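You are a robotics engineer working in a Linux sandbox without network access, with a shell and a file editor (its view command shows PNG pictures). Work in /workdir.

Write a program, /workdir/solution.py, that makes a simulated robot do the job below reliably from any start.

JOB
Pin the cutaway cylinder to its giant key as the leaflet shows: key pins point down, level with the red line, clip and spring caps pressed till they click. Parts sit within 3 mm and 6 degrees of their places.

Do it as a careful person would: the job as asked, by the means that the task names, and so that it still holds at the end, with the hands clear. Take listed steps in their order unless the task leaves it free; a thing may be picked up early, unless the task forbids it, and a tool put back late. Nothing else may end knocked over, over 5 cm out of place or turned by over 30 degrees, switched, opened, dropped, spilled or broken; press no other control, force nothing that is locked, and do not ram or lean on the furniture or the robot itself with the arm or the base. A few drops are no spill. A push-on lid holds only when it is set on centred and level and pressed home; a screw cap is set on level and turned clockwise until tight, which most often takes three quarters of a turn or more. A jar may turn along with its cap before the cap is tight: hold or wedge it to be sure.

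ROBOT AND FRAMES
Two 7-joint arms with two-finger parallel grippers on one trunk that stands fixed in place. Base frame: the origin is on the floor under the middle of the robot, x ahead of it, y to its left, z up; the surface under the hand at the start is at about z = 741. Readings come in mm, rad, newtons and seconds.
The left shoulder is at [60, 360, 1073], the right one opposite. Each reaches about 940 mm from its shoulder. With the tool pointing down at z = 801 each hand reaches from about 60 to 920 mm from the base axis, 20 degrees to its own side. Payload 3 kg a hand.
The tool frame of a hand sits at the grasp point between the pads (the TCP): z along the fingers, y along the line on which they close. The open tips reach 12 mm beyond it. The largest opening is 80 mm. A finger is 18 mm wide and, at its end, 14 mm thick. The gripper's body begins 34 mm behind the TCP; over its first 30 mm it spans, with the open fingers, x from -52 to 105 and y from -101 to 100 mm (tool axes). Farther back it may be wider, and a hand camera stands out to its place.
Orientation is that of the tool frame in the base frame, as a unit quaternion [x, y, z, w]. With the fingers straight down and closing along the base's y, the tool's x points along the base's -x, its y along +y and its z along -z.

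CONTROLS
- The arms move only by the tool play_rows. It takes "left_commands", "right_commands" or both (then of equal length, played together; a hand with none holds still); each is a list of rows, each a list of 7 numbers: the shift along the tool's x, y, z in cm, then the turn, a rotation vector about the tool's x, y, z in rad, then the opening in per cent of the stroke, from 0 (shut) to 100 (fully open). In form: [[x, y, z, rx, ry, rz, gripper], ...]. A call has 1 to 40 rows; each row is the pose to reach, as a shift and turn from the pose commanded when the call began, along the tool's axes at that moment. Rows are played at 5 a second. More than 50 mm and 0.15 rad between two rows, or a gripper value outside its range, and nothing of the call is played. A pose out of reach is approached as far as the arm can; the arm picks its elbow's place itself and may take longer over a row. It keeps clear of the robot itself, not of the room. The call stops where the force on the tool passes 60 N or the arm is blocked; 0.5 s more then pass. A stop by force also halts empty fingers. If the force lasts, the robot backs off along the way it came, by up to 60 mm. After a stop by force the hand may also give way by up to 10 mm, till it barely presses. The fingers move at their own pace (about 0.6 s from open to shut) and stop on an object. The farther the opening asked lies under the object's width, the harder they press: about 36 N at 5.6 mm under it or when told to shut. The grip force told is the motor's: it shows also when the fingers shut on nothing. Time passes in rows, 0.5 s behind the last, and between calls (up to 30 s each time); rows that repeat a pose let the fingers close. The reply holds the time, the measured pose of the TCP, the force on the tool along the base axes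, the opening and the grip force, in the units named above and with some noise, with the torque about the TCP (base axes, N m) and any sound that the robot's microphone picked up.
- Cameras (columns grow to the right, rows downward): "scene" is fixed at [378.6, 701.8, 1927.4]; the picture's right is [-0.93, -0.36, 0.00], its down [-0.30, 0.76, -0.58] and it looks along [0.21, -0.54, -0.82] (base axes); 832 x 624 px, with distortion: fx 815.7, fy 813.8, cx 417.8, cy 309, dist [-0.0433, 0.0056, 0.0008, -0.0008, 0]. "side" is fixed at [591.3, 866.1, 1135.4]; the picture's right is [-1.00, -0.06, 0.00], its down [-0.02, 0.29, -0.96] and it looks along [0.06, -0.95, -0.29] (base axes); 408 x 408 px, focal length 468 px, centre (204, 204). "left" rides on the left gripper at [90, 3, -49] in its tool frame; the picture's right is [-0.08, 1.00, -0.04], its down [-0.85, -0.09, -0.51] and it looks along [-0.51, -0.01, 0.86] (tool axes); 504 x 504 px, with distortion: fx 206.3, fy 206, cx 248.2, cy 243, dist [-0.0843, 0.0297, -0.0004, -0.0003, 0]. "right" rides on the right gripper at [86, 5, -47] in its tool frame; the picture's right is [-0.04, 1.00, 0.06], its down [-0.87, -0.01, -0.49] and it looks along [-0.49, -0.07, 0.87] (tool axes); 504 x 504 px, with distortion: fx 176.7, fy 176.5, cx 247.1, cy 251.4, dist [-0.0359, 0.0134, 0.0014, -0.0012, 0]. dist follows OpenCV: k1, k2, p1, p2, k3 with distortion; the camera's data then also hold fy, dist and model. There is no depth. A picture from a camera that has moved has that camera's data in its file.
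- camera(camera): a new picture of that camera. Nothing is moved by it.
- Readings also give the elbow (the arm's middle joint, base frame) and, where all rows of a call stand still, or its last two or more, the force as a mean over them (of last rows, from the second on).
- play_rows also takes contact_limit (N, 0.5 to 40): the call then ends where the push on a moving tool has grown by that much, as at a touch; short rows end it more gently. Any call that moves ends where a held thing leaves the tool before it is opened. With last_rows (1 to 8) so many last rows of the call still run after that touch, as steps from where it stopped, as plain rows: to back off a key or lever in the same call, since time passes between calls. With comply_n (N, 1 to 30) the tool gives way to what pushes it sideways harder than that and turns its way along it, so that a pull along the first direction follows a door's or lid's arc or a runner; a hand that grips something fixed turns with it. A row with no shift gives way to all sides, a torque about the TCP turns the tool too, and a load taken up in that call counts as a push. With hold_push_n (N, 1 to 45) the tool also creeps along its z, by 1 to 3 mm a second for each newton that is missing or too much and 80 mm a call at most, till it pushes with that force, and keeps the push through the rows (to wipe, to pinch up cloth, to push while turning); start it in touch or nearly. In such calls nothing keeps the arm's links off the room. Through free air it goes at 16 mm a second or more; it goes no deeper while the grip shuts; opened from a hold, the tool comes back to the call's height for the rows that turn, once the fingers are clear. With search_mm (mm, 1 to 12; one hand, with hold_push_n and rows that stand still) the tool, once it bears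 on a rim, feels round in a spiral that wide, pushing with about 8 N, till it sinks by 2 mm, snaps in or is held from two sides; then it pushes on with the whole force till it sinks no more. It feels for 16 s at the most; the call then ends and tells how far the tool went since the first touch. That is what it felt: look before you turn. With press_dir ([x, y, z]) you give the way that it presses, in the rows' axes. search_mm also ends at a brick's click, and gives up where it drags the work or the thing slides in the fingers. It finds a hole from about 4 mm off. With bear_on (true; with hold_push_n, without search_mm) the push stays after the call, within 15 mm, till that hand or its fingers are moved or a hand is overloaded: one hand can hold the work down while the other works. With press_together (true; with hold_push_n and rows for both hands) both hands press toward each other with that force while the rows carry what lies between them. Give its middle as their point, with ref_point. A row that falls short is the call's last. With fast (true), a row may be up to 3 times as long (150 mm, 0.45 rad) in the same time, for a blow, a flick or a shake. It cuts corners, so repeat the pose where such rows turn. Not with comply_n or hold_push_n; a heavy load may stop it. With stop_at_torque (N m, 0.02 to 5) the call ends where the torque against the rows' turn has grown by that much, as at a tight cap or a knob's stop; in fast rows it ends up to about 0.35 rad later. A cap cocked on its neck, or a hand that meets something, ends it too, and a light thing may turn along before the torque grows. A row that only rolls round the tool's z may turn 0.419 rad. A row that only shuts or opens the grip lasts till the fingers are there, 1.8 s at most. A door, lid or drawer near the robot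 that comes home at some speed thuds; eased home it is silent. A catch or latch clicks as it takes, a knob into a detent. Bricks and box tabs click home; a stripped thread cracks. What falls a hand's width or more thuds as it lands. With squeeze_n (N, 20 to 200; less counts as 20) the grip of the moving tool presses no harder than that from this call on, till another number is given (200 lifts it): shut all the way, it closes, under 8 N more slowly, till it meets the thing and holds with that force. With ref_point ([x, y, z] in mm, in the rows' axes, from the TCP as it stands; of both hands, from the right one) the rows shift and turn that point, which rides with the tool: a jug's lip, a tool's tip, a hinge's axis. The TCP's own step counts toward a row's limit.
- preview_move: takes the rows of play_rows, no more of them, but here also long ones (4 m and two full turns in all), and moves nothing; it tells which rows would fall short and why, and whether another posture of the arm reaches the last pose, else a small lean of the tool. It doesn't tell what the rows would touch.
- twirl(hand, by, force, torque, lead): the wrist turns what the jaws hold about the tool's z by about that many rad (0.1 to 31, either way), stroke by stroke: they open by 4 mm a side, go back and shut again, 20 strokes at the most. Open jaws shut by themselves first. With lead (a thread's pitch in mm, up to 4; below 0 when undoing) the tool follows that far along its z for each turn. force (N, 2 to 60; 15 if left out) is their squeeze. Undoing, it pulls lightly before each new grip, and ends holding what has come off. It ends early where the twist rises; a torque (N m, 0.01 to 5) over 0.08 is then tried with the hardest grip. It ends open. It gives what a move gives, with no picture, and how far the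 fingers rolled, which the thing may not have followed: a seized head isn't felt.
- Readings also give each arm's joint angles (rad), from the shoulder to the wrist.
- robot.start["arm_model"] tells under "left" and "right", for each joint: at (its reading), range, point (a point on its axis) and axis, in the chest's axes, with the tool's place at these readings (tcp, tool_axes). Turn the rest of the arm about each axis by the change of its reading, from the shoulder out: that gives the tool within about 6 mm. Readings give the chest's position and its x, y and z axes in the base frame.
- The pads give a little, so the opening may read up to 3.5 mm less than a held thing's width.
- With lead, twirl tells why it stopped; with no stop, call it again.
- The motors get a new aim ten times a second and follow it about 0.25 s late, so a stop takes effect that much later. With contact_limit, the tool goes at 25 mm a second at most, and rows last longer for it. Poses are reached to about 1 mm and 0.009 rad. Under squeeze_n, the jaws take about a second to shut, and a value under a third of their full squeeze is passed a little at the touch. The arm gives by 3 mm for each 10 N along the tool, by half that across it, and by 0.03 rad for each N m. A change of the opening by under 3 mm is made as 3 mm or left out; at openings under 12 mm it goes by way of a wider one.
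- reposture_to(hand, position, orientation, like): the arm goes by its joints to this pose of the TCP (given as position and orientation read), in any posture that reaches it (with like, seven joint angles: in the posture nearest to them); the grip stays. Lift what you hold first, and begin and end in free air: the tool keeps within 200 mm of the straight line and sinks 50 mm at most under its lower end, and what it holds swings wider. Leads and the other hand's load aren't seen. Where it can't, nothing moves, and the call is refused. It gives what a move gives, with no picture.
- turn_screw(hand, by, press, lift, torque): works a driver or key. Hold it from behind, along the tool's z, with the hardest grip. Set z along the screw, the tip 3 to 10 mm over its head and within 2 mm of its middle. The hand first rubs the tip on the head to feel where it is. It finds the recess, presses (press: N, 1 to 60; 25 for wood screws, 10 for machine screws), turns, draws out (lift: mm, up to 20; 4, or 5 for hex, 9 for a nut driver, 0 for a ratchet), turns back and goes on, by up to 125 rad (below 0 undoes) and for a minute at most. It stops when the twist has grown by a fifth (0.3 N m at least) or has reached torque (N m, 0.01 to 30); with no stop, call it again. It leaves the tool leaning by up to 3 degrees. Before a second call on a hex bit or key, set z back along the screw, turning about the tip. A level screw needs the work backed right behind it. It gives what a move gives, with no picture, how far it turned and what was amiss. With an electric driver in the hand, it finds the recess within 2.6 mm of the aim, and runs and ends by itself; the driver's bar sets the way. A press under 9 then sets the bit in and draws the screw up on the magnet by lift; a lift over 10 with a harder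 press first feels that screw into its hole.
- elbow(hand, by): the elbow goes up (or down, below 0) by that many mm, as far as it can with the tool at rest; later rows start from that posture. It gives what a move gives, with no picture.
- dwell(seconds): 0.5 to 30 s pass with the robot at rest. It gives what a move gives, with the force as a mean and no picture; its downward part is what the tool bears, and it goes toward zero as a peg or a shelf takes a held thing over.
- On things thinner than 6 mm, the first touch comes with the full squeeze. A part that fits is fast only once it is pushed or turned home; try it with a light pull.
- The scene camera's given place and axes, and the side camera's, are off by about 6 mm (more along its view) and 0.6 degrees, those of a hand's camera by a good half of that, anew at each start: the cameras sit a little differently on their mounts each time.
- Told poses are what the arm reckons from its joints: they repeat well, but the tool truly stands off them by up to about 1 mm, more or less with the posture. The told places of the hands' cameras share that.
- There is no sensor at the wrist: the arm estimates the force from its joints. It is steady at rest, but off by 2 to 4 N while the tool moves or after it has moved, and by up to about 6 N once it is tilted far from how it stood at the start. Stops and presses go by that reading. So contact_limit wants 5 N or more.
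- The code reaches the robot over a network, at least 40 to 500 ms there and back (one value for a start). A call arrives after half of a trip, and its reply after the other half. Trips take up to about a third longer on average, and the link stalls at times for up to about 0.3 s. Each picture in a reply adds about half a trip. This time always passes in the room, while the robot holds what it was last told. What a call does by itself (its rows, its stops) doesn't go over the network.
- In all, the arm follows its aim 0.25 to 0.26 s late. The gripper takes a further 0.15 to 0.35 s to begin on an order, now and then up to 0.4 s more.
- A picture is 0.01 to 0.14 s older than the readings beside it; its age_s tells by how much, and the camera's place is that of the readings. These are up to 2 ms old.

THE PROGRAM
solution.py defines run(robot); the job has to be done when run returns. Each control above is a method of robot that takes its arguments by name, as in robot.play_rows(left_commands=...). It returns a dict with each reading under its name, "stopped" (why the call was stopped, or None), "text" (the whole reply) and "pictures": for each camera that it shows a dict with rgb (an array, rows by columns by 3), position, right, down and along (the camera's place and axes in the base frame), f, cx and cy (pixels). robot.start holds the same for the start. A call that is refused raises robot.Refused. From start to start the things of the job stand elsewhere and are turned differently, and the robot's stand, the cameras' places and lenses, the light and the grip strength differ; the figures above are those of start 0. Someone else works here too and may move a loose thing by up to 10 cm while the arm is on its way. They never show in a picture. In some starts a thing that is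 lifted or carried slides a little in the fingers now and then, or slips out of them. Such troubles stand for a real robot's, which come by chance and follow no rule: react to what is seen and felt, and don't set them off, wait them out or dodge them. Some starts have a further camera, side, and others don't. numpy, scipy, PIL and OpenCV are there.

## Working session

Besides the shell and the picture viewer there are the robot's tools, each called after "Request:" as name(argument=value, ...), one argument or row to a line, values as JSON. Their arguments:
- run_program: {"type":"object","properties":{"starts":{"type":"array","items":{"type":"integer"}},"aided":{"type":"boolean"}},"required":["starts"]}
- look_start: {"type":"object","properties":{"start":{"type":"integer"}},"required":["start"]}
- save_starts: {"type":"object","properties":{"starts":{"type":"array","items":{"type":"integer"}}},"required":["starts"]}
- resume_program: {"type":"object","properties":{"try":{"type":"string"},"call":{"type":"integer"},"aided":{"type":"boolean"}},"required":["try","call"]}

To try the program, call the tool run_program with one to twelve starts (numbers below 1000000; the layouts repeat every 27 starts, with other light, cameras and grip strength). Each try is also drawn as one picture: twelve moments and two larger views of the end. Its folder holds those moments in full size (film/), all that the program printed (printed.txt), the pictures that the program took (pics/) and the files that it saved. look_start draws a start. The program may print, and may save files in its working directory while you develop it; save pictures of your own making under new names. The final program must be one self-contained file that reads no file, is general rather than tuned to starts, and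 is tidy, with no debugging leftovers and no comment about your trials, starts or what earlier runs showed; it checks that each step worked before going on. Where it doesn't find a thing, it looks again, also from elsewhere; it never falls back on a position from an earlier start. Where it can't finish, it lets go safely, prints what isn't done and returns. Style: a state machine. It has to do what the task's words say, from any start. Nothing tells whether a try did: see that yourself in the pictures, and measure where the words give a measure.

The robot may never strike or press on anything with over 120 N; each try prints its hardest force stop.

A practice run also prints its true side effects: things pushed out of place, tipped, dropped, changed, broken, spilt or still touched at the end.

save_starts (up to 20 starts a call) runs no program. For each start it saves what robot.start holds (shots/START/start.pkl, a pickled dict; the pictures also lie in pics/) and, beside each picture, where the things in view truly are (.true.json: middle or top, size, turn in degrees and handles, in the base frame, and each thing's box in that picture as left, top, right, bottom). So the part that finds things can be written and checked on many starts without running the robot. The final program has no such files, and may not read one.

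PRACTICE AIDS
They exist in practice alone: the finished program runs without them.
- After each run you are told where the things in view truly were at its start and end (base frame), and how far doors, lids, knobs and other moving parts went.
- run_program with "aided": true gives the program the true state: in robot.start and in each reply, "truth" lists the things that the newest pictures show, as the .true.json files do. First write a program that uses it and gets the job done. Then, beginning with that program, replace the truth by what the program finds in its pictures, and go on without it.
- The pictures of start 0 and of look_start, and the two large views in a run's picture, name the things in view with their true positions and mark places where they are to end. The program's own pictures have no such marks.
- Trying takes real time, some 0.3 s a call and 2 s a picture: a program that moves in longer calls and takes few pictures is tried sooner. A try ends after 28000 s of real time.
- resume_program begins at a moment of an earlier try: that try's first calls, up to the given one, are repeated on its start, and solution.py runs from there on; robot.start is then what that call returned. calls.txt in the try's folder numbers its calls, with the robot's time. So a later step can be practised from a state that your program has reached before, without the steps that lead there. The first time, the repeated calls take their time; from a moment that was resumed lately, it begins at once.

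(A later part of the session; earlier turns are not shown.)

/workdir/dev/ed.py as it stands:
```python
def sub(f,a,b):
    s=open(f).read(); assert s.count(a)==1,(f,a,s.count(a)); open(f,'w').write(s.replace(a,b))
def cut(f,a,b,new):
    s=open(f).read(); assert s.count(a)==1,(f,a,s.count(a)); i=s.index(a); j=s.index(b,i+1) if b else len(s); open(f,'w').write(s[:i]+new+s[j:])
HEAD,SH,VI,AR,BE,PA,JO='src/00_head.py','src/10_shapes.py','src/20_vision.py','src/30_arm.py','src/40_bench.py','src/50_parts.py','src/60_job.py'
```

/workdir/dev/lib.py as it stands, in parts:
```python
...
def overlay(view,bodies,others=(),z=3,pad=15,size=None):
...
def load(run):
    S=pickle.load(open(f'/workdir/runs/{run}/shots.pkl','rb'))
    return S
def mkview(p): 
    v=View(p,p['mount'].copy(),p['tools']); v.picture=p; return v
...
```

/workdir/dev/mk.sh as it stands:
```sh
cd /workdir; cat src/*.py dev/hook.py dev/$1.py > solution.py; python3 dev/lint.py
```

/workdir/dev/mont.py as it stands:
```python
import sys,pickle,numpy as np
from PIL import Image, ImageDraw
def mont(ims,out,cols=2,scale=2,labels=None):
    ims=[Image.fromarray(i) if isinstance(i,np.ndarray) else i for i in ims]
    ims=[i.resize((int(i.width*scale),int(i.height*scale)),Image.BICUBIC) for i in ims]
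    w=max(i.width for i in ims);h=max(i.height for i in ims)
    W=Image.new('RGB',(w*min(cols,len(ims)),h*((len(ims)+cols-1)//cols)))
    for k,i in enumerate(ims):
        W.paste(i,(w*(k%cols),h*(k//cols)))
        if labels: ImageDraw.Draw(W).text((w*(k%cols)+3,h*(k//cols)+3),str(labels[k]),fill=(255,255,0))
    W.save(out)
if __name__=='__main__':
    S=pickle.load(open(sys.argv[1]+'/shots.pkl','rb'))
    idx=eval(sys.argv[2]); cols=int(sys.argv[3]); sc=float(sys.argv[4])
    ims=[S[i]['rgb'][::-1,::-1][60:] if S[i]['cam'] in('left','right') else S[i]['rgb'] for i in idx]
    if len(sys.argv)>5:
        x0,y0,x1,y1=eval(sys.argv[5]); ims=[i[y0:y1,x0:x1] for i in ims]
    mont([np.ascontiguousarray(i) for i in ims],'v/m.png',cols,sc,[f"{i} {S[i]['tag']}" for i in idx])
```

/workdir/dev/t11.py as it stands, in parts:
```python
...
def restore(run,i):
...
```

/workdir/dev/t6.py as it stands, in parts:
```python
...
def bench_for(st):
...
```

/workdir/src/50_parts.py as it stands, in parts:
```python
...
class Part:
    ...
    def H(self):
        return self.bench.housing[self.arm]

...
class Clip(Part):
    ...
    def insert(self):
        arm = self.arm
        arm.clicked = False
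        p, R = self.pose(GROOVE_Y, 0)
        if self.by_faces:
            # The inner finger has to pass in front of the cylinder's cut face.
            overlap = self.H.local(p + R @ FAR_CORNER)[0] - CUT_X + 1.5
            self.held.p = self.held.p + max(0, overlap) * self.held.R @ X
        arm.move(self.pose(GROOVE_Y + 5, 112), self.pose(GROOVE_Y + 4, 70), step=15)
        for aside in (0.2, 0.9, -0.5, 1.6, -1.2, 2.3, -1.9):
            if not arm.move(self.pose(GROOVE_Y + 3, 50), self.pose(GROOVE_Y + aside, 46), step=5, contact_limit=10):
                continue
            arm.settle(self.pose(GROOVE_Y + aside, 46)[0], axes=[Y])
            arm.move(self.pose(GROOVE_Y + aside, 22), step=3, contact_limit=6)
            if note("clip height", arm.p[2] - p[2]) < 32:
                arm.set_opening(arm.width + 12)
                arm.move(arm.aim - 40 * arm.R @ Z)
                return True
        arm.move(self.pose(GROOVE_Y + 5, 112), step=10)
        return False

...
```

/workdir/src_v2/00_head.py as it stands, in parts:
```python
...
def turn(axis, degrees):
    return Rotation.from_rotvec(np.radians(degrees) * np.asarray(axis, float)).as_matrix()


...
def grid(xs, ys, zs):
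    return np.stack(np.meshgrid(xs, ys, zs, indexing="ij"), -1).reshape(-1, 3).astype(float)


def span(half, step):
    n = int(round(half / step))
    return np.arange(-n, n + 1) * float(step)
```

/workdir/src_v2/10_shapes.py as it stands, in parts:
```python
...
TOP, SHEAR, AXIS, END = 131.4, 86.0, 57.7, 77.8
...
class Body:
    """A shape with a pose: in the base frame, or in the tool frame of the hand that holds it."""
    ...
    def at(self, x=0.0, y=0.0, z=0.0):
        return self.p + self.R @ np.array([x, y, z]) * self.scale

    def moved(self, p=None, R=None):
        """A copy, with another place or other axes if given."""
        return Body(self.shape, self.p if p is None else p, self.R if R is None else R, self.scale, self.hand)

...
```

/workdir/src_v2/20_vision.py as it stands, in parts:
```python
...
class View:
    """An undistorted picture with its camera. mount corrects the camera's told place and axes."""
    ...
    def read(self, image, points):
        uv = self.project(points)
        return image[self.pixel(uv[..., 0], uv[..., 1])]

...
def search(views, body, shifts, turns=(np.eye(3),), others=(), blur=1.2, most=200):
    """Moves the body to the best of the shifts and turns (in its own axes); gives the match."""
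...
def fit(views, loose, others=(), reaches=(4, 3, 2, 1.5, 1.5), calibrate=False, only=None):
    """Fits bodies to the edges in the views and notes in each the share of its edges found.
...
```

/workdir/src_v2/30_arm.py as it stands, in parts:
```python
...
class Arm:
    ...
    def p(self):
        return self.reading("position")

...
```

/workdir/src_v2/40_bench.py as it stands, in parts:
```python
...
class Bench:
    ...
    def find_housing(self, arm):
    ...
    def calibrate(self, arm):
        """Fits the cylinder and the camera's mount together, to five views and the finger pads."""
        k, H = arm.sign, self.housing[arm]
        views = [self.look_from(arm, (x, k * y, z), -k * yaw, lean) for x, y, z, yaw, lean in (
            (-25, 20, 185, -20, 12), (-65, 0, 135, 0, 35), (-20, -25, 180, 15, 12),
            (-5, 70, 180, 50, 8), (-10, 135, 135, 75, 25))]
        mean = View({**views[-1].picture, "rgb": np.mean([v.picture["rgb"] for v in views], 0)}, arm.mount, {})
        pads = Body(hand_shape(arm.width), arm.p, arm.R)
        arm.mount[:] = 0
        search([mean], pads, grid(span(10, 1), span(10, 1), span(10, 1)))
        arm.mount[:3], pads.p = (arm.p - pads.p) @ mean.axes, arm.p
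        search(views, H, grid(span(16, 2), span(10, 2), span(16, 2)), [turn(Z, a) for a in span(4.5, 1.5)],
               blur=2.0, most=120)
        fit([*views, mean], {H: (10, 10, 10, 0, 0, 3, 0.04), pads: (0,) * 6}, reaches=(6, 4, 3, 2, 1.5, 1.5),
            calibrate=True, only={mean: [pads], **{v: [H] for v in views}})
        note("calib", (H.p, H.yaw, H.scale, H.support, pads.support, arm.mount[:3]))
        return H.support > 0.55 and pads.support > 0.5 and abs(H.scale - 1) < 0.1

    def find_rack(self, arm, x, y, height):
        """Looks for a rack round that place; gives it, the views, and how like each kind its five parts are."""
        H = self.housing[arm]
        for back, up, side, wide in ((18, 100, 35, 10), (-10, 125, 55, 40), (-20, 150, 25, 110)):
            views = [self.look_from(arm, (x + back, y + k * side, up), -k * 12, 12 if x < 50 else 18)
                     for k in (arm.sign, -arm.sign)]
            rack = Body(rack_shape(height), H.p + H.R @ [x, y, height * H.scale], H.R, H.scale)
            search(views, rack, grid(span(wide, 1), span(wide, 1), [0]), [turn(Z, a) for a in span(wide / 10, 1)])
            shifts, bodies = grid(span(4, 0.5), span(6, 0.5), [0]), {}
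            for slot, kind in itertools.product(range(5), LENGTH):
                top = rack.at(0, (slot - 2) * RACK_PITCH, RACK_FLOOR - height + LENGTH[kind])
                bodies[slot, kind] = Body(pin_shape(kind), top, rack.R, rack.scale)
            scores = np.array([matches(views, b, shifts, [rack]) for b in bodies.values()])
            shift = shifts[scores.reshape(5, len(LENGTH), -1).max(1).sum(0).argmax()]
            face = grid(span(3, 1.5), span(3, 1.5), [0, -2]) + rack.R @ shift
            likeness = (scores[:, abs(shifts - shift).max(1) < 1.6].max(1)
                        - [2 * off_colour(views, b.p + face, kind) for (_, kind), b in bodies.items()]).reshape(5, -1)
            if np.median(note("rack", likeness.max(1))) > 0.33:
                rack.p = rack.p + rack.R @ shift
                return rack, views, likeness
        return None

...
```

View /workdir/runs/027_start121/film.png

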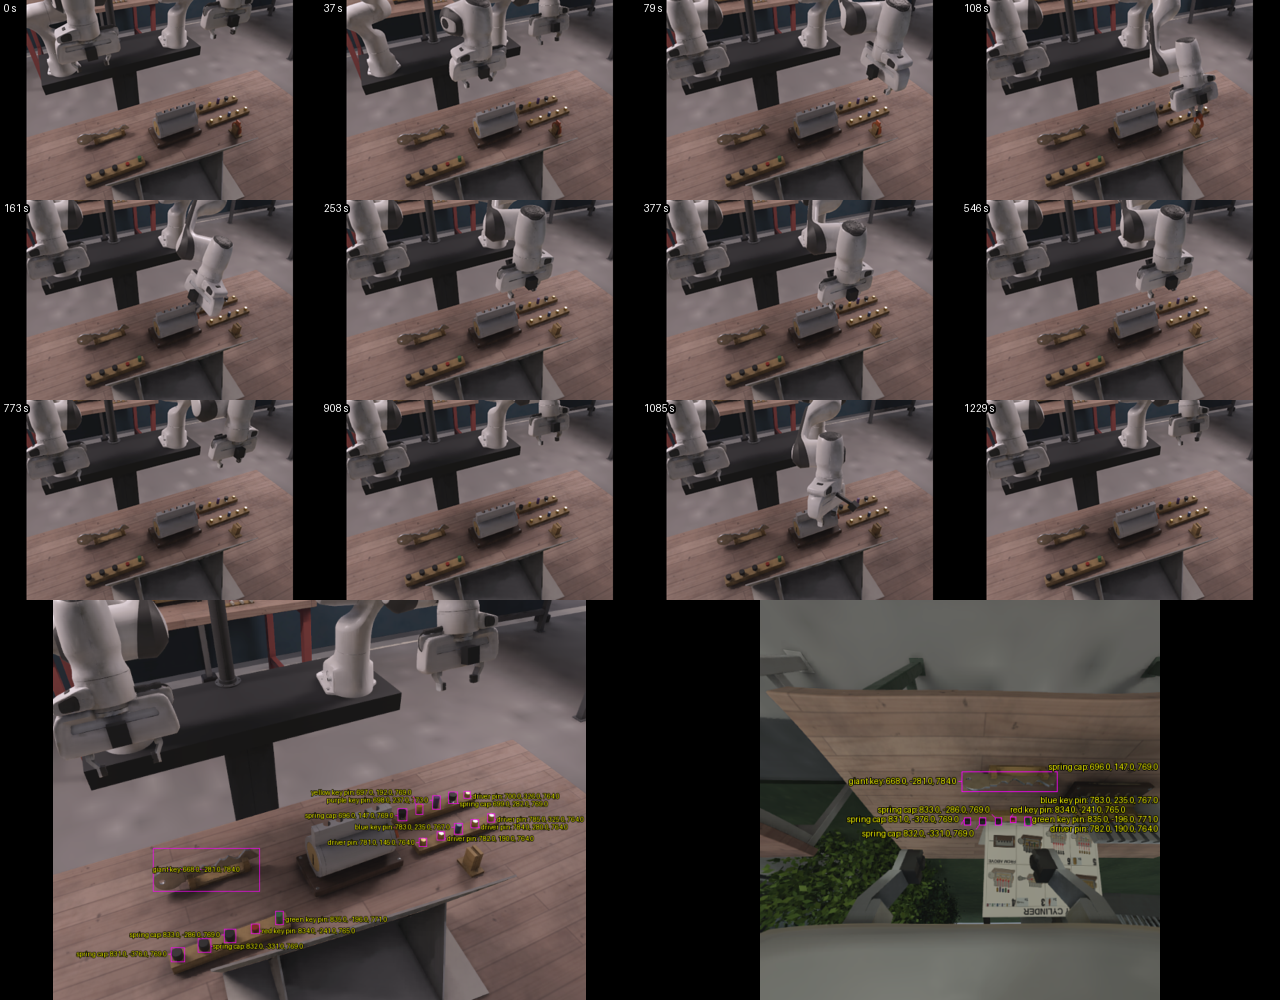

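```bash
cd /workdir; awk '/===== clip/{f=1} /STATE seek/{exit} f' runs/027_start121/log.txt | cut -c1-200; python3 dev/mont.py runs/027_start121 "[26,27,28,29,30]" 3 1; for r in runs/027*; do grep -m1 "clip height" $r/log.txt | tr '\n' ' '; grep -m1 "proud" $r/log.txt| tr '\n' ' '; grep -m1 "clip seat" $r/log.txt; echo; done | grep .
```

```text
===== clip left  call 56 shot 24
  [87.7] l at [-60.44 270.26 229.23] err [-0.22 -0.00 -0.50] [0.00 0.11 -0.14] f [-0.1 -0.6 -1.7] w 80.0 
  [89.9] l at [80.46 189.97 125.13] err [0.46 -0.04 0.13] [-0.13 0.01 0.07] f [ 0.3 -0.1 -1.6] w 80.0 
  shot 24 left
  [93.2] l at [79.97 255.46 116.23] err [-0.02 0.47 1.23] [0.12 -0.43 0.25] f [-0.5  0.8 -3.4] w 80.0 
  shot 25 left
clip 0.66 0.75 [111.65 219.69 32.17]
  [96.9] l at [90.16 219.30 172.43] err [0.51 -0.41 0.22] [-0.16 -0.16 0.06] f [ 2.   1.4 -1.4] w 14.0 
  [101.5] l at [89.35 219.99 85.23] err [-0.29 0.29 -0.07] [-0.16 -0.16 0.06] f [ 0.1  1.6 -0.6] w 14.0 14
  [103.9] l at [89.56 219.59 60.73] err [-0.09 -0.11 0.43] [-0.16 -0.16 0.06] f [ 1.7  1.2 -1.1] w 14.0 12
  [105.8] l at [89.56 219.59 60.63] err [-0.09 -0.11 0.33] [-0.04 0.09 0.09] f [ 1.4  0.2 -1. ] w 4.7 
  [108.4] l at [89.46 219.69 98.53] err [-0.19 -0.01 0.23] [-0.04 0.09 0.09] f [ 1.8  0.2 -0.9] w 4.7 15
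  [112.3] l at [-11.26 102.91 213.53] err [-0.40 0.20 0.37] [-0.09 -0.07 0.35] f [-0.7  1.3 -1.9] w 4.7 
  [113.7] l at [-11.06 102.91 203.03] err [-0.20 0.20 -0.55] [-0.01 -0.15 -0.09] f [-0.5  1.  -2. ] w 4.7 14
  [117.8] r at [-120.31 15.54 134.41] err [-0.32 -0.76 -0.59] [-0.15 0.10 -0.01] f [ 0.4 -0.9 -1.1] w 80.0 
  shot 26 right
  shot 27 left
gauge 0.86 0.86 [-0.33 0.04 0.09] [-0.91 -0.00 0.15] [-0.00 -0.00 0.01]
  [120.5] r at [-163.66 -9.46 212.21] err [-0.01 -0.37 -0.10] [-0.15 0.10 -0.01] f [-0.3 -0.3 -0.3] w 80.0 
  [124.0] r at [-186.97 -350.14 241.91] err [-0.10 0.70 -0.40] [-0.00 -0.06 -0.00] f [ 0.1  0.5 -0.7] w 80.0 
  [127.5] l at [-20.76 88.08 159.93] err [0.15 0.10 -0.21] [-0.22 -0.09 -0.25] f [-0.4  0.2 -0.8] w 4.7 
  [129.9] l at [-21.12 84.87 135.83] err [-0.20 0.82 0.43] [-0.22 -0.09 -0.25] f [-0.1  0.6 -2.1] w 4.7 10
  [131.1] l at [-21.12 84.77 135.93] err [-0.20 0.72 0.53] [-0.22 -0.09 -0.25] f [-0.2  0.6 -2.2] w 4.7 
  [132.2] l at [-20.21 84.19 135.33] err [0.70 0.12 -0.07] [0.14 0.13 0.20] f [-0.3  1.2 -2.2] w 4.7 
  [134.8] l at [-20.01 83.99 117.33] err [0.90 -0.08 6.67] [0.05 -0.20 0.06] f [ 3.6 -0.1 -1.6] w 4.7 6 stopped in row 9 (left hand): TOUCH
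clip height 29.34
  [136.8] l at [-20.81 84.38 117.33] err [0.02 0.30 -0.02] [0.27 0.26 0.10] f [ 1.4  0.3 -1.5] w 16.8 
  [138.2] l at [-40.50 83.41 151.73] err [-0.17 -0.52 -0.54] [0.28 0.27 0.12] f [ 1.1  1.3 -1.1] w 16.8 
  [141.9] l at [-0.43 107.96 149.43] err [-0.43 -0.13 -0.61] [0.21 0.07 0.12] f [-0.5 -0.9 -1.8] w 0.0 
  [143.7] l at [0.37 92.97 121.93] err [0.37 -0.13 -0.11] [0.21 0.07 0.12] f [-1.5 -0.4 -2.1] w 0.0 
  [145.2] l at [0.07 93.16 112.83] err [0.07 0.07 -0.21] [0.04 -0.31 -0.32] f [-1.2  0.9 -1. ] w 0.0 10
  [148.0] l at [0.17 92.96 106.53] err [0.35 -0.27 0.49] [0.04 -0.31 -0.32] f [-0.5  0.2 -2.1] w 0.0 
  [150.8] l at [-0.13 92.96 99.23] err [0.13 -0.30 0.19] [0.04 -0.31 -0.32] f [-1.  -0.1 -2. ] w 0.0 
proud -8.81 [-1.00 -0.10 -2.00]
  [152.5] l at [-0.23 93.46 133.63] err [-0.23 0.37 0.59] [0.04 -0.31 -0.32] f [-2.   0.6 -2. ] w 0.0 
  [154.1] l at [-0.23 92.86 121.83] err [-0.23 -0.23 -0.21] [-0.19 -0.02 -0.03] f [-0.9 -0.6 -2.1] w 0.0 
  [155.7] l at [-0.03 93.06 113.13] err [-0.03 -0.03 0.09] [-0.19 -0.02 -0.03] f [-1.6 -0.5 -1.1] w 0.0 10
  [158.4] l at [0.27 92.87 105.53] err [0.51 -0.16 -0.51] [-0.19 -0.02 -0.03] f [-1.4 -0.1 -0.4] w 0.0 
  [161.2] l at [0.18 92.66 99.03] err [0.62 -0.34 -0.01] [-0.19 -0.02 -0.03] f [-1.4  0.  -1.3] w 0.0 
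proud -9.01 [-1.40 0.00 -1.30]
  [162.9] l at [0.38 92.77 132.93] err [0.37 -0.33 -0.11] [-0.19 -0.02 -0.03] f [-0.7  0.5 -2.1] w 0.0 
FAILED press call 91 shot 28
clip height 21.56 proud 0.86 [-5.10 1.40 17.50] clip seat 0.69 [0.18 81.62 58.78] [-0.00 0.95 0.00]
clip height 29.34 proud -8.81 [-1.00 -0.10 -2.00] 
clip height 22.67 proud 0.85 [-6.30 2.80 15.30] clip seat 0.82 [0.25 84.97 61.01] [0.00 -0.06 0.00]
clip height 30.85 proud 0.77 [-6.90 3.00 19.60] clip seat 0.76 [0.35 83.52 59.34] [0.00 -0.94 -0.00]
clip height 21.82 proud 1.10 [-4.40 3.50 15.20] clip seat 0.74 [-0.30 82.13 58.71] [0.00 0.23 0.00]
clip height 22.44 proud 1.13 [-6.50 2.60 16.30] clip seat 0.93 [0.10 82.86 59.55] [0.00 0.34 -0.00]
clip height 20.62 proud 0.82 [-9.10 3.50 29.90] clip seat 0.82 [-0.04 80.05 56.85] [-0.00 -0.14 -0.00]
clip height 21.54 proud 0.90 [-4.90 0.70 15.90] clip seat 0.69 [-0.12 79.39 57.32] [0.00 -0.08 0.00]
clip height 21.39 proud 1.24 [-9.00 3.10 31.00] clip seat 0.82 [-0.17 80.73 57.65] [-0.00 -0.48 -0.00]
clip height 22.70 proud 0.59 [-8.80 3.20 20.40] clip seat 0.84 [0.55 83.50 59.49] [0.00 -0.21 -0.00]
```

View /workdir/v/m.png

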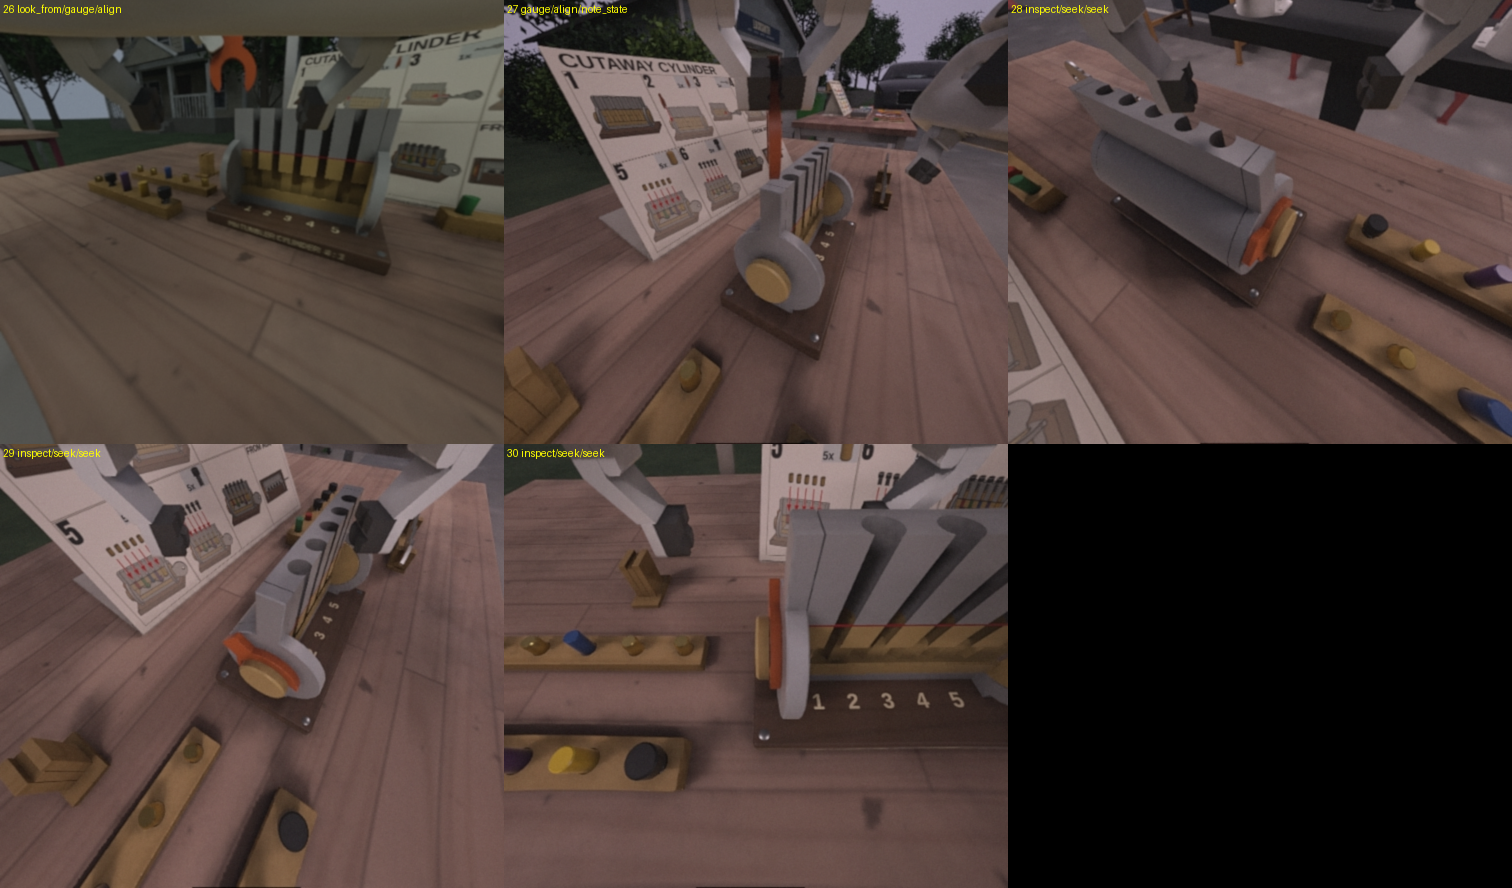

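```bash
cd /workdir; for r in runs/02[0-7]* runs/01[5-9]*; do [ -f $r/log.txt ] && grep -B1 "clip height" $r/log.txt | sed -e 's/.*l at/ /' -e 's/err.* f / f /' -e 's/ w .*//' | tr '\n' ' ' | sed "s|^|${r#runs/}|" | cut -c1-260; echo; done | grep . | awk '{h=$NF; if (h>24 || NF>14) print; else n++} END {print n, "normal"}'; for s in 123 124; do awk '/clip height/{f=1} /clip seat/{exit} f' runs/027_start$s/log.txt | cut -c1-150; done
```

```text
021_start6  [-20.93 79.83 111.72]  f [-1.  -0.7  2.4] clip height 28.89 
024_start117  [-19.07 80.78 115.77]  f [ 3.6 -0.2  3.3] clip height 31.07 
027_start121  [-20.01 83.99 117.33]  f [ 3.6 -0.1 -1.6] clip height 29.34 
027_start123  [-20.61 84.26 117.90]  f [ 0.7 -0.9  0.3] clip height 30.85 
36 normal
clip height 30.85
  [125.5] l at [-20.30 84.07 118.80] err [0.28 0.23 0.92] [0.07 -0.05 -0.15] f [0.8 0.2 0. ] w 17.0 
  [126.7] l at [-41.10 83.89 153.30] err [-0.51 0.08 0.79] [0.07 -0.05 -0.15] f [ 2.2 -0.5  0.2] w 17.0 
  [130.4] l at [-0.02 108.13 149.70] err [-0.01 0.29 -0.03] [0.06 0.07 0.01] f [-0.3  0.3  0.8] w 0.0 
  [132.3] l at [0.18 93.03 122.20] err [0.18 0.18 0.47] [0.05 0.08 0.09] f [ 1.5  0.5 -0.1] w 0.0 
  [133.9] l at [-0.21 92.43 112.60] err [-0.22 -0.42 -0.13] [0.06 0.09 0.17] f [ 0.9 -0.8  1.4] w 0.0 10
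  [136.6] l at [0.39 92.54 109.70] err [0.25 -0.20 3.97] [-0.03 -0.00 0.10] f [-1.1 -1.2  9.4] w 0.0 
  [139.3] l at [0.19 92.63 108.50] err [0.21 0.08 9.77] [-0.28 -0.10 -0.05] f [-6.9  3.  19.6] w 0.0  heard: snap
proud 0.77 [-6.90 3.00 19.60]
  [141.0] l at [-0.51 92.73 132.30] err [-0.52 -0.12 -0.43] [-0.03 -0.00 0.10] f [ 0.  -0.5  0. ] w 0.0 
  [142.0] l at [-0.15 118.03 132.90] err [0.06 0.23 0.34] [-0.03 -0.00 0.10] f [ 0.9 -1.   0.5] w 0.0 
  [143.5] l at [-15.57 134.93 125.10] err [-0.57 -0.06 0.10] [-0.18 -0.08 -0.08] f [ 2.2  0.2 -0.6] w 79.9 
  shot 28 left
clip height 21.82
  [122.2] l at [-20.69 82.68 107.77] err [0.23 0.34 -0.41] [-0.14 0.08 0.26] f [ 0.  -0.3 -0.4] w 16.9 
  [123.4] l at [-40.85 82.38 142.37] err [-0.35 0.16 -0.68] [-0.14 0.08 0.26] f [ 1.4 -0.9 -1.3] w 16.9 
  [127.0] l at [-0.17 106.91 147.97] err [-0.14 0.44 -0.10] [-0.13 -0.18 -0.00] f [ 0.5  0.9 -1.4] w 0.0 
  [128.8] l at [0.24 91.09 119.97] err [0.20 -0.42 -0.10] [-0.14 -0.17 0.08] f [ 0.5  1.1 -1.4] w 0.0 
  [130.2] l at [0.35 91.00 111.07] err [0.30 -0.52 -0.00] [-0.14 -0.17 0.08] f [-0.2  1.5 -1.4] w 0.0 10
  [132.8] l at [0.59 91.72 107.27] err [0.63 -0.05 3.20] [0.20 0.15 0.12] f [-1.7  2.5  4.8] w 0.0  heard: snap
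  [135.4] l at [0.98 91.76 107.17] err [1.29 -0.42 10.10] [-0.13 -0.02 -0.02] f [-4.4  3.5 15.2] w 0.0 
proud 1.10 [-4.40 3.50 15.20]
  [137.1] l at [0.01 91.47 131.27] err [0.00 -0.02 0.20] [0.20 0.15 0.12] f [ 0.2  1.  -0.3] w 0.0 
  [138.2] l at [0.29 116.29 130.67] err [0.27 -0.21 -0.48] [0.20 0.15 0.12] f [-0.1  0.2  0. ] w 0.0 
  [139.8] l at [-15.06 135.20 125.17] err [-0.04 0.20 0.17] [-0.09 -0.08 -0.03] f [ 0.5  0.1 -0.2] w 79.9 
  shot 28 left
```

```bash
cd /workdir && cat > /tmp/e.py <<'EOF'
exec(open('dev/ed.py').read())
sub(PA,"for aside in (0.2, 0.9, -0.5, 1.6, -1.2, 2.3, -1.9):","for aside in (-0.3, -1.0, 0.4, -1.7, 1.1, -2.4, 1.8):")
sub(PA,'arm.p[2] - p[2]) < 32:','arm.p[2] - p[2]) < 25:')
EOF
python3 /tmp/e.py; sh dev/mk.sh full
cat > dev/margins.py <<'EOF'
import sys,re,numpy as np,collections
D=collections.defaultdict(list)
for d in sys.argv[1:]:
    s=d.split('start')[1]; part=''; ne=0
    for l in open(d+'/log.txt'):
        n=[float(x) for x in re.findall(r'-?\d+\.?\d*',l)]; w=l.split()
        def add(k,v): D[k].append((v,s))
        if l.startswith('====='): part=w[1]; ne=0
        elif l.startswith('housing'): add('housing>.4',n[0])
        elif l.startswith('calib'): add('calibH>.55',n[5]); add('pads>.5',n[6])
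        elif l.startswith('rack ['): add('rack>.33',np.median(n)); add('rackmin',min(n))
        elif l.startswith('clip seat'): add('clipseat>.35',n[0]); add('clipturn',n[5])
        elif l.startswith('clip height'): add('clipheight',n[0])
        elif l.startswith('clip '): add('clip>.4',n[0]); add('clipsup>.45',n[1])
        elif l.startswith('key seat'): add('keyseat>.3',n[0]); add('keyout<2.5',n[2])
        elif l.startswith('key depth'):
            if n[0]>100: add('keydepth',n[0])
        elif l.startswith('key '): add('key>.3',n[0]); add('keysup>.45',n[1])
        elif l.startswith('cuts'): add('cutsmargin',n[1]-n[0])
        elif l.startswith('there'): add('there>.3',n[0])
        elif l.startswith('gauge'): add('gauge>.33 '+{'clip':'c','key':'k','spring':'s'}.get(part,'p'),max(n[:2]))
        elif l.startswith('entry'): ne+=1
        elif l.startswith('deep'): k={'driver':'d','spring':'s'}.get(part,'p'); add('entries '+k,ne); add('deep '+k,n[0]-n[1])
        elif l.startswith('colour'): add('colour>0 '+part,n[0])
        elif l.startswith('proud'): add('proud<2.8 '+part,n[0]); add('pushN '+part,n[3])
        elif l.startswith('cap seat'): add('capseat>.15',n[0])
for k,v in D.items():
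    v.sort(); f=lambda a:' '.join(f'{x:.2f}@{s}' for x,s in a)
    print(f'{k:20}',len(v),f(v[:3]),f'| {v[len(v)//2][0]:.2f} |',f(v[-3:]))
EOF
python3 dev/margins.py runs/024* runs/027*
```

```text
housing>.4           37 0.60@127 0.61@128 0.64@121 | 0.71 | 0.76@114 0.76@123 0.77@123
calibH>.55           37 0.67@122 0.70@122 0.80@128 | 0.87 | 0.90@129 0.91@113 0.92@120
pads>.5              37 0.81@118 0.81@128 0.93@115 | 1.00 | 1.00@127 1.00@128 1.00@129
rack>.33             57 -0.12@122 -0.07@122 0.28@122 | 0.67 | 0.73@120 0.74@115 0.75@112
rackmin              57 -0.17@122 -0.12@122 0.20@121 | 0.55 | 0.68@115 0.69@119 0.69@120
clip>.4              18 0.51@124 0.53@126 0.55@120 | 0.61 | 0.66@113 0.66@121 0.67@114
clipsup>.45          18 0.68@119 0.68@124 0.70@112 | 0.74 | 0.81@123 0.81@127 0.81@128
gauge>.33 c          18 0.76@124 0.80@129 0.81@120 | 0.89 | 0.94@118 0.95@125 0.98@123
clipheight           18 20.62@126 20.86@114 21.39@128 | 21.90 | 29.34@121 30.85@123 31.07@117
proud<2.8 clip       19 -9.01@121 -8.81@121 0.32@119 | 0.82 | 1.13@125 1.24@128 1.26@116
pushN clip           19 -2.00@121 -1.30@121 12.40@119 | 17.20 | 25.10@114 29.90@126 31.00@128
clipseat>.35         17 0.69@120 0.69@127 0.74@124 | 0.82 | 0.84@129 0.90@112 0.93@125
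clipturn             17 -0.94@123 -0.48@128 -0.47@112 | 0.08 | 0.34@125 0.43@118 0.95@120
key>.3               17 0.53@127 0.55@115 0.55@128 | 0.58 | 0.64@114 0.64@125 0.66@118
keysup>.45           17 0.68@127 0.74@122 0.75@115 | 0.78 | 0.83@125 0.83@129 0.84@113
cutsmargin           17 0.07@127 0.07@120 0.08@126 | 0.10 | 0.12@124 0.12@129 0.14@122
gauge>.33 k          17 0.70@126 0.71@122 0.71@128 | 0.75 | 0.79@123 0.81@117 0.81@125
keydepth             18 128.78@122 143.12@122 143.49@113 | 143.77 | 144.27@119 144.55@128 144.95@117
keyseat>.3           17 0.63@128 0.64@117 0.73@129 | 0.80 | 0.85@125 0.87@113 0.91@120
keyout<2.5           17 -0.82@117 -0.77@115 -0.61@119 | -0.30 | 0.32@126 0.58@124 2.03@122
there>.3             248 0.34@123 0.38@120 0.45@123 | 0.78 | 0.89@124 0.90@124 0.90@125
gauge>.33 p          167 0.67@117 0.67@123 0.68@114 | 0.81 | 0.96@120 0.98@124 1.00@120
entries p            85 1.00@112 1.00@112 1.00@112 | 1.00 | 2.00@117 2.00@118 2.00@124
deep p               85 -0.88@125 -0.81@119 -0.77@129 | -0.01 | 0.53@127 0.69@113 0.74@117
colour>0 red         17 0.15@119 0.19@116 0.19@127 | 0.23 | 0.30@129 0.33@115 0.37@125
colour>0 purple      17 0.05@119 0.06@128 0.09@117 | 0.12 | 0.16@124 0.16@125 0.16@129
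colour>0 yellow      17 0.08@126 0.18@118 0.18@128 | 0.32 | 0.45@122 0.49@124 0.59@125
colour>0 blue        17 0.14@118 0.16@128 0.18@112 | 0.22 | 0.28@122 0.29@123 0.50@125
colour>0 green       17 0.11@116 0.12@118 0.12@126 | 0.17 | 0.24@129 0.25@124 0.28@125
entries d            82 1.00@112 1.00@112 1.00@113 | 1.00 | 2.00@118 2.00@128 2.00@128
deep d               82 -0.74@124 -0.71@128 -0.70@119 | -0.05 | 0.56@120 0.64@123 0.66@118
colour>0 driver      82 0.20@116 0.22@113 0.23@113 | 0.43 | 0.82@124 0.86@124 0.86@124
gauge>.33 s          80 0.59@122 0.61@120 0.61@127 | 0.84 | 0.94@122 0.94@125 0.96@122
entries s            80 1.00@113 1.00@113 1.00@113 | 1.00 | 2.00@126 2.00@126 4.00@122
deep s               80 -0.90@113 -0.78@119 -0.75@116 | 0.03 | 0.73@122 1.09@116 1.25@124
proud<2.8 spring     80 -0.27@115 -0.07@115 -0.06@122 | 0.43 | 0.77@125 0.82@113 0.85@117
pushN spring         80 12.80@124 12.80@124 13.20@124 | 24.20 | 46.90@120 47.20@120 49.60@115
capseat>.15          80 0.22@115 0.27@115 0.28@117 | 0.70 | 0.80@127 0.81@123 0.82@128
```

```bash
cd /workdir; grep -v "^  \[" runs/027_start122/log.txt | awk '/===== .* key pin/{exit} 1' | tr '\n' ';' | sed 's/  shot \([0-9]*\) [a-z]*;/#\1 /g' | tr ';' '\n' | cut -c1-220; awk '/===== key/{f=1} /key seat/{exit} f' runs/027_start122/log.txt | tail -14 | cut -c1-170; grep ^rack runs/027_start121/log.txt; grep -B1 "there 0.3" runs/027*/log.txt
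```

```text
#0 housing 0.71
#1 #2 #3 #4 #5 calib [743.08 -32.29 738.88] -5.65 1.02 0.67 1.00 [-2.88 0.19 0.08]
#6 #7 rack [0.28 0.24 0.35 0.25 0.32]
#8 #9 rack [-0.07 -0.04 -0.06 -0.12 -0.09]
#10 #11 rack [-0.12 -0.13 -0.17 -0.12 -0.12]
FAILED survey call 26 shot 12
#12 housing 0.66
#13 #14 #15 #16 #17 calib [744.08 -32.55 737.49] -5.40 1.02 0.70 1.00 [-3.61 0.17 0.43]
#18 #19 rack [0.43 0.33 0.42 0.38 0.42]
#20 #21 #22 #23 housing 0.65
#24 #25 #26 #27 #28 calib [747.01 -31.69 733.80] -4.47 1.05 0.87 1.00 [-2.05 -2.95 -1.36]
#29 #30 rack [0.53 0.68 0.69 0.69 0.71]
#31 #32 rack [0.76 0.69 0.69 0.70 0.59]
#33 #34 #35 rack blue red purple green cap 0.69 [87.55 -271.08 21.05] 0.29
rack cap cap cap yellow cap 0.71 [-59.31 248.23 18.94] -0.12
rack driver driver driver driver driver 0.93 [25.72 247.52 15.38] -0.11
===== clip left  call 80 shot 36
#36 #37 clip 0.64 0.73 [111.49 219.46 32.46]
#38 #39 gauge 0.80 0.90 [-0.18 -0.05 -0.21] [-1.21 -0.00 0.35] [-0.01 0.04 -0.00]
clip height 22.67
proud 0.85 [-6.30 2.80 15.30]
#40 clip seat 0.82 [0.25 84.97 61.01] [0.00 -0.06 0.00]
===== key right  call 113 shot 41
#41 #42 #43 key 0.57 0.74 [-76.06 -317.27 34.16] [-0.47 0.13 -0.17]
cuts red green blue purple yellow 0.49 0.63
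#44 #45 gauge 0.71 0.70 [-0.24 -0.53 -0.18] [0.12 0.61 -0.08] [0.68 0.00 0.02]
key depth 67.46
key depth 128.78
key depth 143.12
#46 key seat 0.82 [0.01 2.03 2.59]
  [233.1] r at [-0.77 -267.81 55.91] err [-1.21 -13.65 -0.02] [-0.13 -0.27 0.07] f [0.1 0.  0.7] w 4.8 7 stopped in row 5 (right hand): TOUCH
  [234.2] r at [0.37 -268.21 55.71] err [-0.90 0.31 -0.22] [-0.13 -0.27 0.07] f [0.4 1.8 0.1] w 4.8 
  [235.3] r at [1.38 -268.21 56.11] err [0.10 0.21 0.18] [0.21 0.02 -0.44] f [1.4 0.9 0.9] w 4.8 
  [238.2] r at [1.21 -254.77 56.31] err [-0.15 -0.65 0.38] [0.12 0.04 -0.18] f [1.9 0.5 0.5] w 4.8 7
  [241.7] r at [1.32 -194.29 56.01] err [1.20 -2.73 0.08] [-0.02 0.11 -0.42] f [ 3.4 -4.5 -0.6] w 4.8 12
key depth 67.46
  [245.5] r at [2.11 -131.54 54.71] err [0.19 -21.83 -1.22] [0.13 -0.02 0.05] f [ 7.6  2.2 -1.8] w 4.8 12 stopped in row 16 (right hand): TOUCH
key depth 128.78
  [247.4] r at [2.13 -116.87 54.51] err [1.59 -7.23 -1.42] [-0.12 -0.07 -0.04] f [  6.1 -10.6  -4.5] w 5.1 25
key depth 143.12
  [249.7] r at [2.14 -116.97 54.31] err [1.59 -7.33 -1.62] [0.13 -0.02 0.05] f [1.  0.  0.8] w 24.0 
  [251.6] r at [-0.54 -139.62 108.11] err [-0.43 -0.26 -0.07] [0.13 -0.02 0.05] f [ 0.9  1.2 -0.1] w 24.0 
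  [255.0] r at [-60.43 -99.99 135.01] err [-0.43 0.06 0.01] [-0.06 -0.32 -0.04] f [2.  0.6 0.7] w 79.6 
  shot 46 right
rack [0.68 0.67 0.65 0.57 0.55]
rack [0.49 0.69 0.67 0.69 0.36]
rack [0.44 0.29 0.69 0.20 0.38]
rack cap cap cap red green 0.72 [84.09 -271.97 22.38] 0.23
rack cap yellow purple cap driver 0.70 [-59.58 248.17 18.49] -0.13
rack driver driver blue driver driver 0.78 [25.54 247.70 14.88] -0.09
runs/027_start120/log.txt-  shot 67 left
runs/027_start120/log.txt:there 0.38
--
runs/027_start123/log.txt-  shot 71 left
runs/027_start123/log.txt:there 0.34
```

```bash
cd /workdir && cat > /tmp/e.py <<'EOF'
exec(open('dev/ed.py').read())
cut(BE,"        arm.mount[:3], pads.p = (arm.p - pads.p) @ mean.axes, arm.p\n",'    def find_rack','''        mount, fits = np.r_[(arm.p - pads.p) @ mean.axes, 0, 0, 0], []
        for scale in (0.96, 1.0, 1.04, 1.08):
            arm.mount[:], pads = mount, pads.moved(arm.p)
            guess = Body(H.shape, H.at(z=SHEAR * (1 - scale)), H.R, scale)
            search(views, guess, grid(span(16, 2), span(10, 2), span(16, 2)), [turn(Z, a) for a in span(4.5, 1.5)],
                   blur=2.0, most=120)
            fit([*views, mean], {guess: (10, 10, 10, 0, 0, 3, 0.04), pads: (0,) * 6}, reaches=(6, 4, 3, 2, 1.5, 1.5),
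                calibrate=True, only={mean: [pads], **{v: [guess] for v in views}})
            fits.append((guess, pads, arm.mount.copy()))
        H, pads, arm.mount[:] = max(note("fits", fits), key=lambda f: f[0].support)
        self.housing[arm] = H
        note("calib", (H.p, H.yaw, H.scale, H.support, pads.support, arm.mount[:3]))
        return H.support > 0.65 and pads.support > 0.5

''')
EOF
python3 /tmp/e.py; sh dev/mk.sh full; cat dev/drops.py | head -30
cat > dev/t19.py <<'EOF'
exec(open('/workdir/dev/t6.py').read().split("if __name__")[0])
import glob
cv2.setNumThreads(0)
def note(l,v):
    if l=='fits': OUT.append(' '.join(f'{f[0].scale:.3f}/{f[0].support:.2f}' for f in v))
    if l=='calib': OUT.append(f'{v[0].round(1)} {v[1]:.1f}')
    return v
for d in sorted(glob.glob('runs/027*')+glob.glob('runs/024*'))[int(sys.argv[1])::2]:
    S=load(d[5:]); b=bench_for(int(d.split('start')[1])%27); OUT=[]; t=time.time()
    for arm in (b.right,b.left):
        it=iter([p for p in S if p['cam']==arm.side])
        def look(a):
            p=next(it); P,R,w=p['tools'][a.side]
            a.readings.update({a.side+'_position':P,a.side+'_orientation':Rotation.from_matrix(R).as_quat(),a.side+'_grip_width':w})
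            return View(p,a.mount,p['tools'])
        b.look=look; arm.move=lambda *a,**k:True
        b.find_housing(arm)
    print(d[-3:],*OUT,round(time.time()-t),flush=True)
EOF
(python3 dev/t19.py 0 & python3 dev/t19.py 1; wait)
```

```text
exec(open('/workdir/dev/lib.py').read())
def drops(run):
    S=load(run); out=[]; last={}
    tags=[]
    for p in S:
        if p['tag'] not in tags: tags.append(p['tag'])
    for side in ('left','right'): last[side]=[p for p in S if p['tag']=='ref' and p['cam']==side]
    racks=[p['racks'] for p in S if 'racks' in p][0]
    for t in tags:
        if t.startswith('over'):
            o=[p for p in S if p['tag']==t]; side=o[0]['cam']
            if len(o)<3: continue
            out.append(dict(run=run,n=int(t[4:]),ref=last[side],over=o,close=[p for p in S if p['tag']=='close'+t[4:]],truth=o[-1].get('dropped'),kind=o[0]['part']['kind'],racks=racks))
            last[side]=o
    return out
RUNS=[f'015_start{s}' for s in (0,1,2,3,5,6,12,14)]
def crop(view,c,r=32,size=110):
    uv=view.project(np.array([c]))[0]; k=r*view.K[0,0]/((c-view.eye)@view.axes[:,2])
    im=cv2.getRectSubPix(np.clip(view.rgb*1.3,0,255).astype(np.uint8),(int(2*k),int(2*k)),tuple(map(float,uv)))
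    return Image.fromarray(cv2.resize(im,(size,size),interpolation=cv2.INTER_CUBIC)).rotate(180)
112 0.978/0.86 0.978/0.86 0.980/0.70 1.052/0.54 [750.4  58.8 740.8] 3.7 0.975/0.84 0.975/0.84 0.999/0.55 1.068/0.52 [749.7  59.9 741. ] 4.2 9
113 0.982/0.91 0.982/0.91 0.995/0.71 1.075/0.59 [771.4 -27.  732.1] -2.7 0.984/0.85 0.984/0.85 0.985/0.66 1.045/0.58 [771.7 -26.1 732.8] -2.4 10
114 0.975/0.90 0.975/0.90 1.021/0.59 1.050/0.53 [771.3 -35.4 743.9] -3.5 0.975/0.88 0.975/0.88 0.983/0.69 1.048/0.52 [771.3 -35.1 743.6] -3.2 11
115 0.978/0.90 0.978/0.90 1.004/0.67 1.072/0.57 [755.   26.7 746.7] 0.8 0.980/0.84 0.980/0.84 1.010/0.61 1.076/0.51 [755.2  28.3 746.1] 1.5 11
116 1.014/0.89 1.014/0.88 1.014/0.88 1.062/0.60 [751.5  57.1 746.8] 2.2 0.991/0.71 1.015/0.88 1.015/0.88 1.021/0.66 [751.5  56.8 746.1] 2.6 8
117 0.990/0.85 0.990/0.85 1.006/0.67 1.064/0.52 [747.7  64.7 740.2] 1.6 0.992/0.90 0.992/0.90 0.990/0.85 1.045/0.59 [747.6  65.  739.8] 2.3 8
118 0.995/0.88 0.995/0.88 0.995/0.88 1.023/0.66 [750.1 -32.6 746.9] -4.6 0.997/0.88 0.997/0.88 0.996/0.87 1.043/0.62 [750.7 -32.3 746.8] -4.5 8
119 0.994/0.70 1.015/0.87 1.016/0.87 1.032/0.67 [771.1  12.7 738.2] -1.6 0.995/0.71 1.016/0.87 1.016/0.87 1.060/0.65 [771.7  13.5 738.2] -1.2 9
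120 1.006/0.92 1.006/0.92 1.006/0.92 1.021/0.71 [766.1 -66.5 737.9] -5.8 1.004/0.85 1.004/0.85 1.004/0.85 1.027/0.62 [765.4 -65.8 738.5] -5.1 10
121 1.012/0.67 1.032/0.81 1.032/0.81 1.032/0.70 [753.2 -12.6 747.7] -1.0 0.995/0.63 1.031/0.85 1.031/0.85 1.031/0.85 [754.2 -12.2 748.1] -0.8 10
122 0.962/0.59 1.017/0.67 1.044/0.89 1.044/0.89 [746.7 -32.9 734. ] -5.1 0.992/0.39 1.045/0.87 1.045/0.87 1.045/0.86 [747.  -31.7 733.8] -4.5 9
123 1.011/0.70 1.031/0.90 1.031/0.90 1.031/0.90 [752.3   9.6 748.9] -1.4 0.999/0.72 1.028/0.89 1.028/0.89 1.041/0.69 [752.4  10.4 749.6] -0.8 9
124 0.985/0.71 1.005/0.87 1.006/0.88 1.049/0.61 [774.8 -45.7 735.7] -5.7 0.960/0.70 1.010/0.85 1.010/0.85 1.029/0.68 [774.9 -43.4 734.1] -5.1 9
125 0.997/0.69 1.020/0.89 1.020/0.89 1.034/0.67 [772.7 -37.7 733.9] -4.4 0.998/0.73 1.019/0.90 1.019/0.90 1.021/0.70 [773.  -37.3 733.5] -3.9 11
126 0.970/0.66 0.986/0.83 1.006/0.61 1.063/0.51 [773.1  -7.1 734. ] -1.1 0.986/0.84 0.986/0.84 0.990/0.69 1.032/0.64 [772.9  -5.3 734.6] -0.6 10
127 0.977/0.89 0.977/0.89 1.002/0.65 1.069/0.54 [766.5 -55.9 733.4] -6.1 0.977/0.88 0.977/0.88 1.013/0.60 1.074/0.53 [767.  -54.5 733.5] -5.6 9
128 0.999/0.80 0.999/0.80 0.999/0.80 1.061/0.54 [774.8  27.4 733.4] -0.8 0.993/0.87 0.993/0.87 0.993/0.88 1.047/0.61 [774.9  27.4 734.9] -0.4 8
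129 1.002/0.69 1.027/0.90 1.027/0.90 1.042/0.68 [750.5   9.1 744.4] 0.4 1.003/0.71 1.027/0.86 1.027/0.86 1.027/0.84 [750.5  10.1 744.4] 1.0 7
```

```bash
cd /workdir && sed -i 's/for scale in (0.96, 1.0, 1.04, 1.08):/for scale in 1 + span(0.06, 0.02):/' src/40_bench.py && sh dev/mk.sh full; cat dev/lib.py; cat > dev/t20.py <<'EOF'
exec(open("/workdir/dev/t11.py").read().rsplit("if __"+"name",1)[0])
ims=[]
for run,i in (('027_start123',71),('027_start120',67)):
    b,q,S=restore(run,i); ims.append(overlay(mkview(S[i]),[q.body],[],size=(400,400),pad=30))
S=load('027_start121')
for i in (19,20): ims.append(Image.fromarray(S[i]['rgb']).rotate(180).resize((400,400)))
mont(ims,'v/m.png',4,1,list('abcd'))
EOF
python3 dev/t20.py
```

```text
import sys,glob,pickle,json,time
sys.path.insert(0,'/workdir/dev')
for f in sorted(glob.glob('/workdir/src/*.py')): exec(compile(open(f).read(),f,'exec'))
from mont import mont
from PIL import Image, ImageDraw
np.set_printoptions(precision=2,suppress=True,linewidth=200)
def tool_of(p,start):
    cam=p['cam'];q=start['pictures'][cam]
    M=lambda p:np.array([p['right'],p['down'],p['along']]).T
    T=M(p)@M(q).T; u,_,vt=np.linalg.svd(T);T=u@vt
    return {cam:(p['position']+T@(np.array(start[cam+'_position'])-q['position']),T@Rotation.from_quat(start[cam+'_orientation']).as_matrix(),80.)}
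def overlay(view,bodies,others=(),z=3,pad=15,size=None):
    pts=[]
    for b in bodies:
        P,W=view.edges(b); P=P[view.sees(P,[*bodies,*others],b)]; pts.append(view.project(P))
    pts=np.vstack(pts)
    if not len(pts): return Image.new('RGB',(50,50))
    lo=np.maximum(pts.min(0).astype(int)-pad,0);hi=pts.max(0).astype(int)+pad
    im=np.clip(view.rgb[lo[1]:hi[1],lo[0]:hi[0]]*1.3,0,255).astype(np.uint8)
    if size: z=min(size[0]/im.shape[1],size[1]/im.shape[0])
    im=Image.fromarray(cv2.resize(im,None,fx=z,fy=z,interpolation=cv2.INTER_CUBIC));d=ImageDraw.Draw(im)
    for u,v in (pts-lo+.5)*z-.5: d.rectangle([round(u-.5),round(v-.5),round(u+.5),round(v+.5)],fill=(0,255,255))
    return im.rotate(180) if view.rgb.shape[0]==584 else im
def ortho(view,o,eu,ev,ur,vr,res=5,grid=10,gain=1.3):
    import geo
    class C: rgb=view.rgb; proj=staticmethod(view.project)
    return geo.ortho(C,o,eu,ev,ur,vr,res,grid,gain)
def truth(s):
    seen={}
    for f in glob.glob(f'/workdir/shots/{s%27}/pics/*.true.json'):
        for t in json.load(open(f))['things']: seen[(t['name'],tuple(t['centre']))]=t
    return list(seen.values())
def load(run):
    S=pickle.load(open(f'/workdir/runs/{run}/shots.pkl','rb'))
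    return S
def mkview(p): 
    v=View(p,p['mount'].copy(),p['tools']); v.picture=p; return v
def mkH(p,side=None):
    a,b,c=p['H'][side or p['cam']]; return Body(housing_shape(),a,b,c)
def shape_of(kind): return clip_shape() if kind=='clip' else key_shape(('red','green','blue','purple','yellow')) if kind=='key' else pin_shape(kind)
def mkheld(p):
    q=p['part']; return Body(shape_of(q['kind']),*q['held'],p['H'][q['side']][2],q['side'])
```

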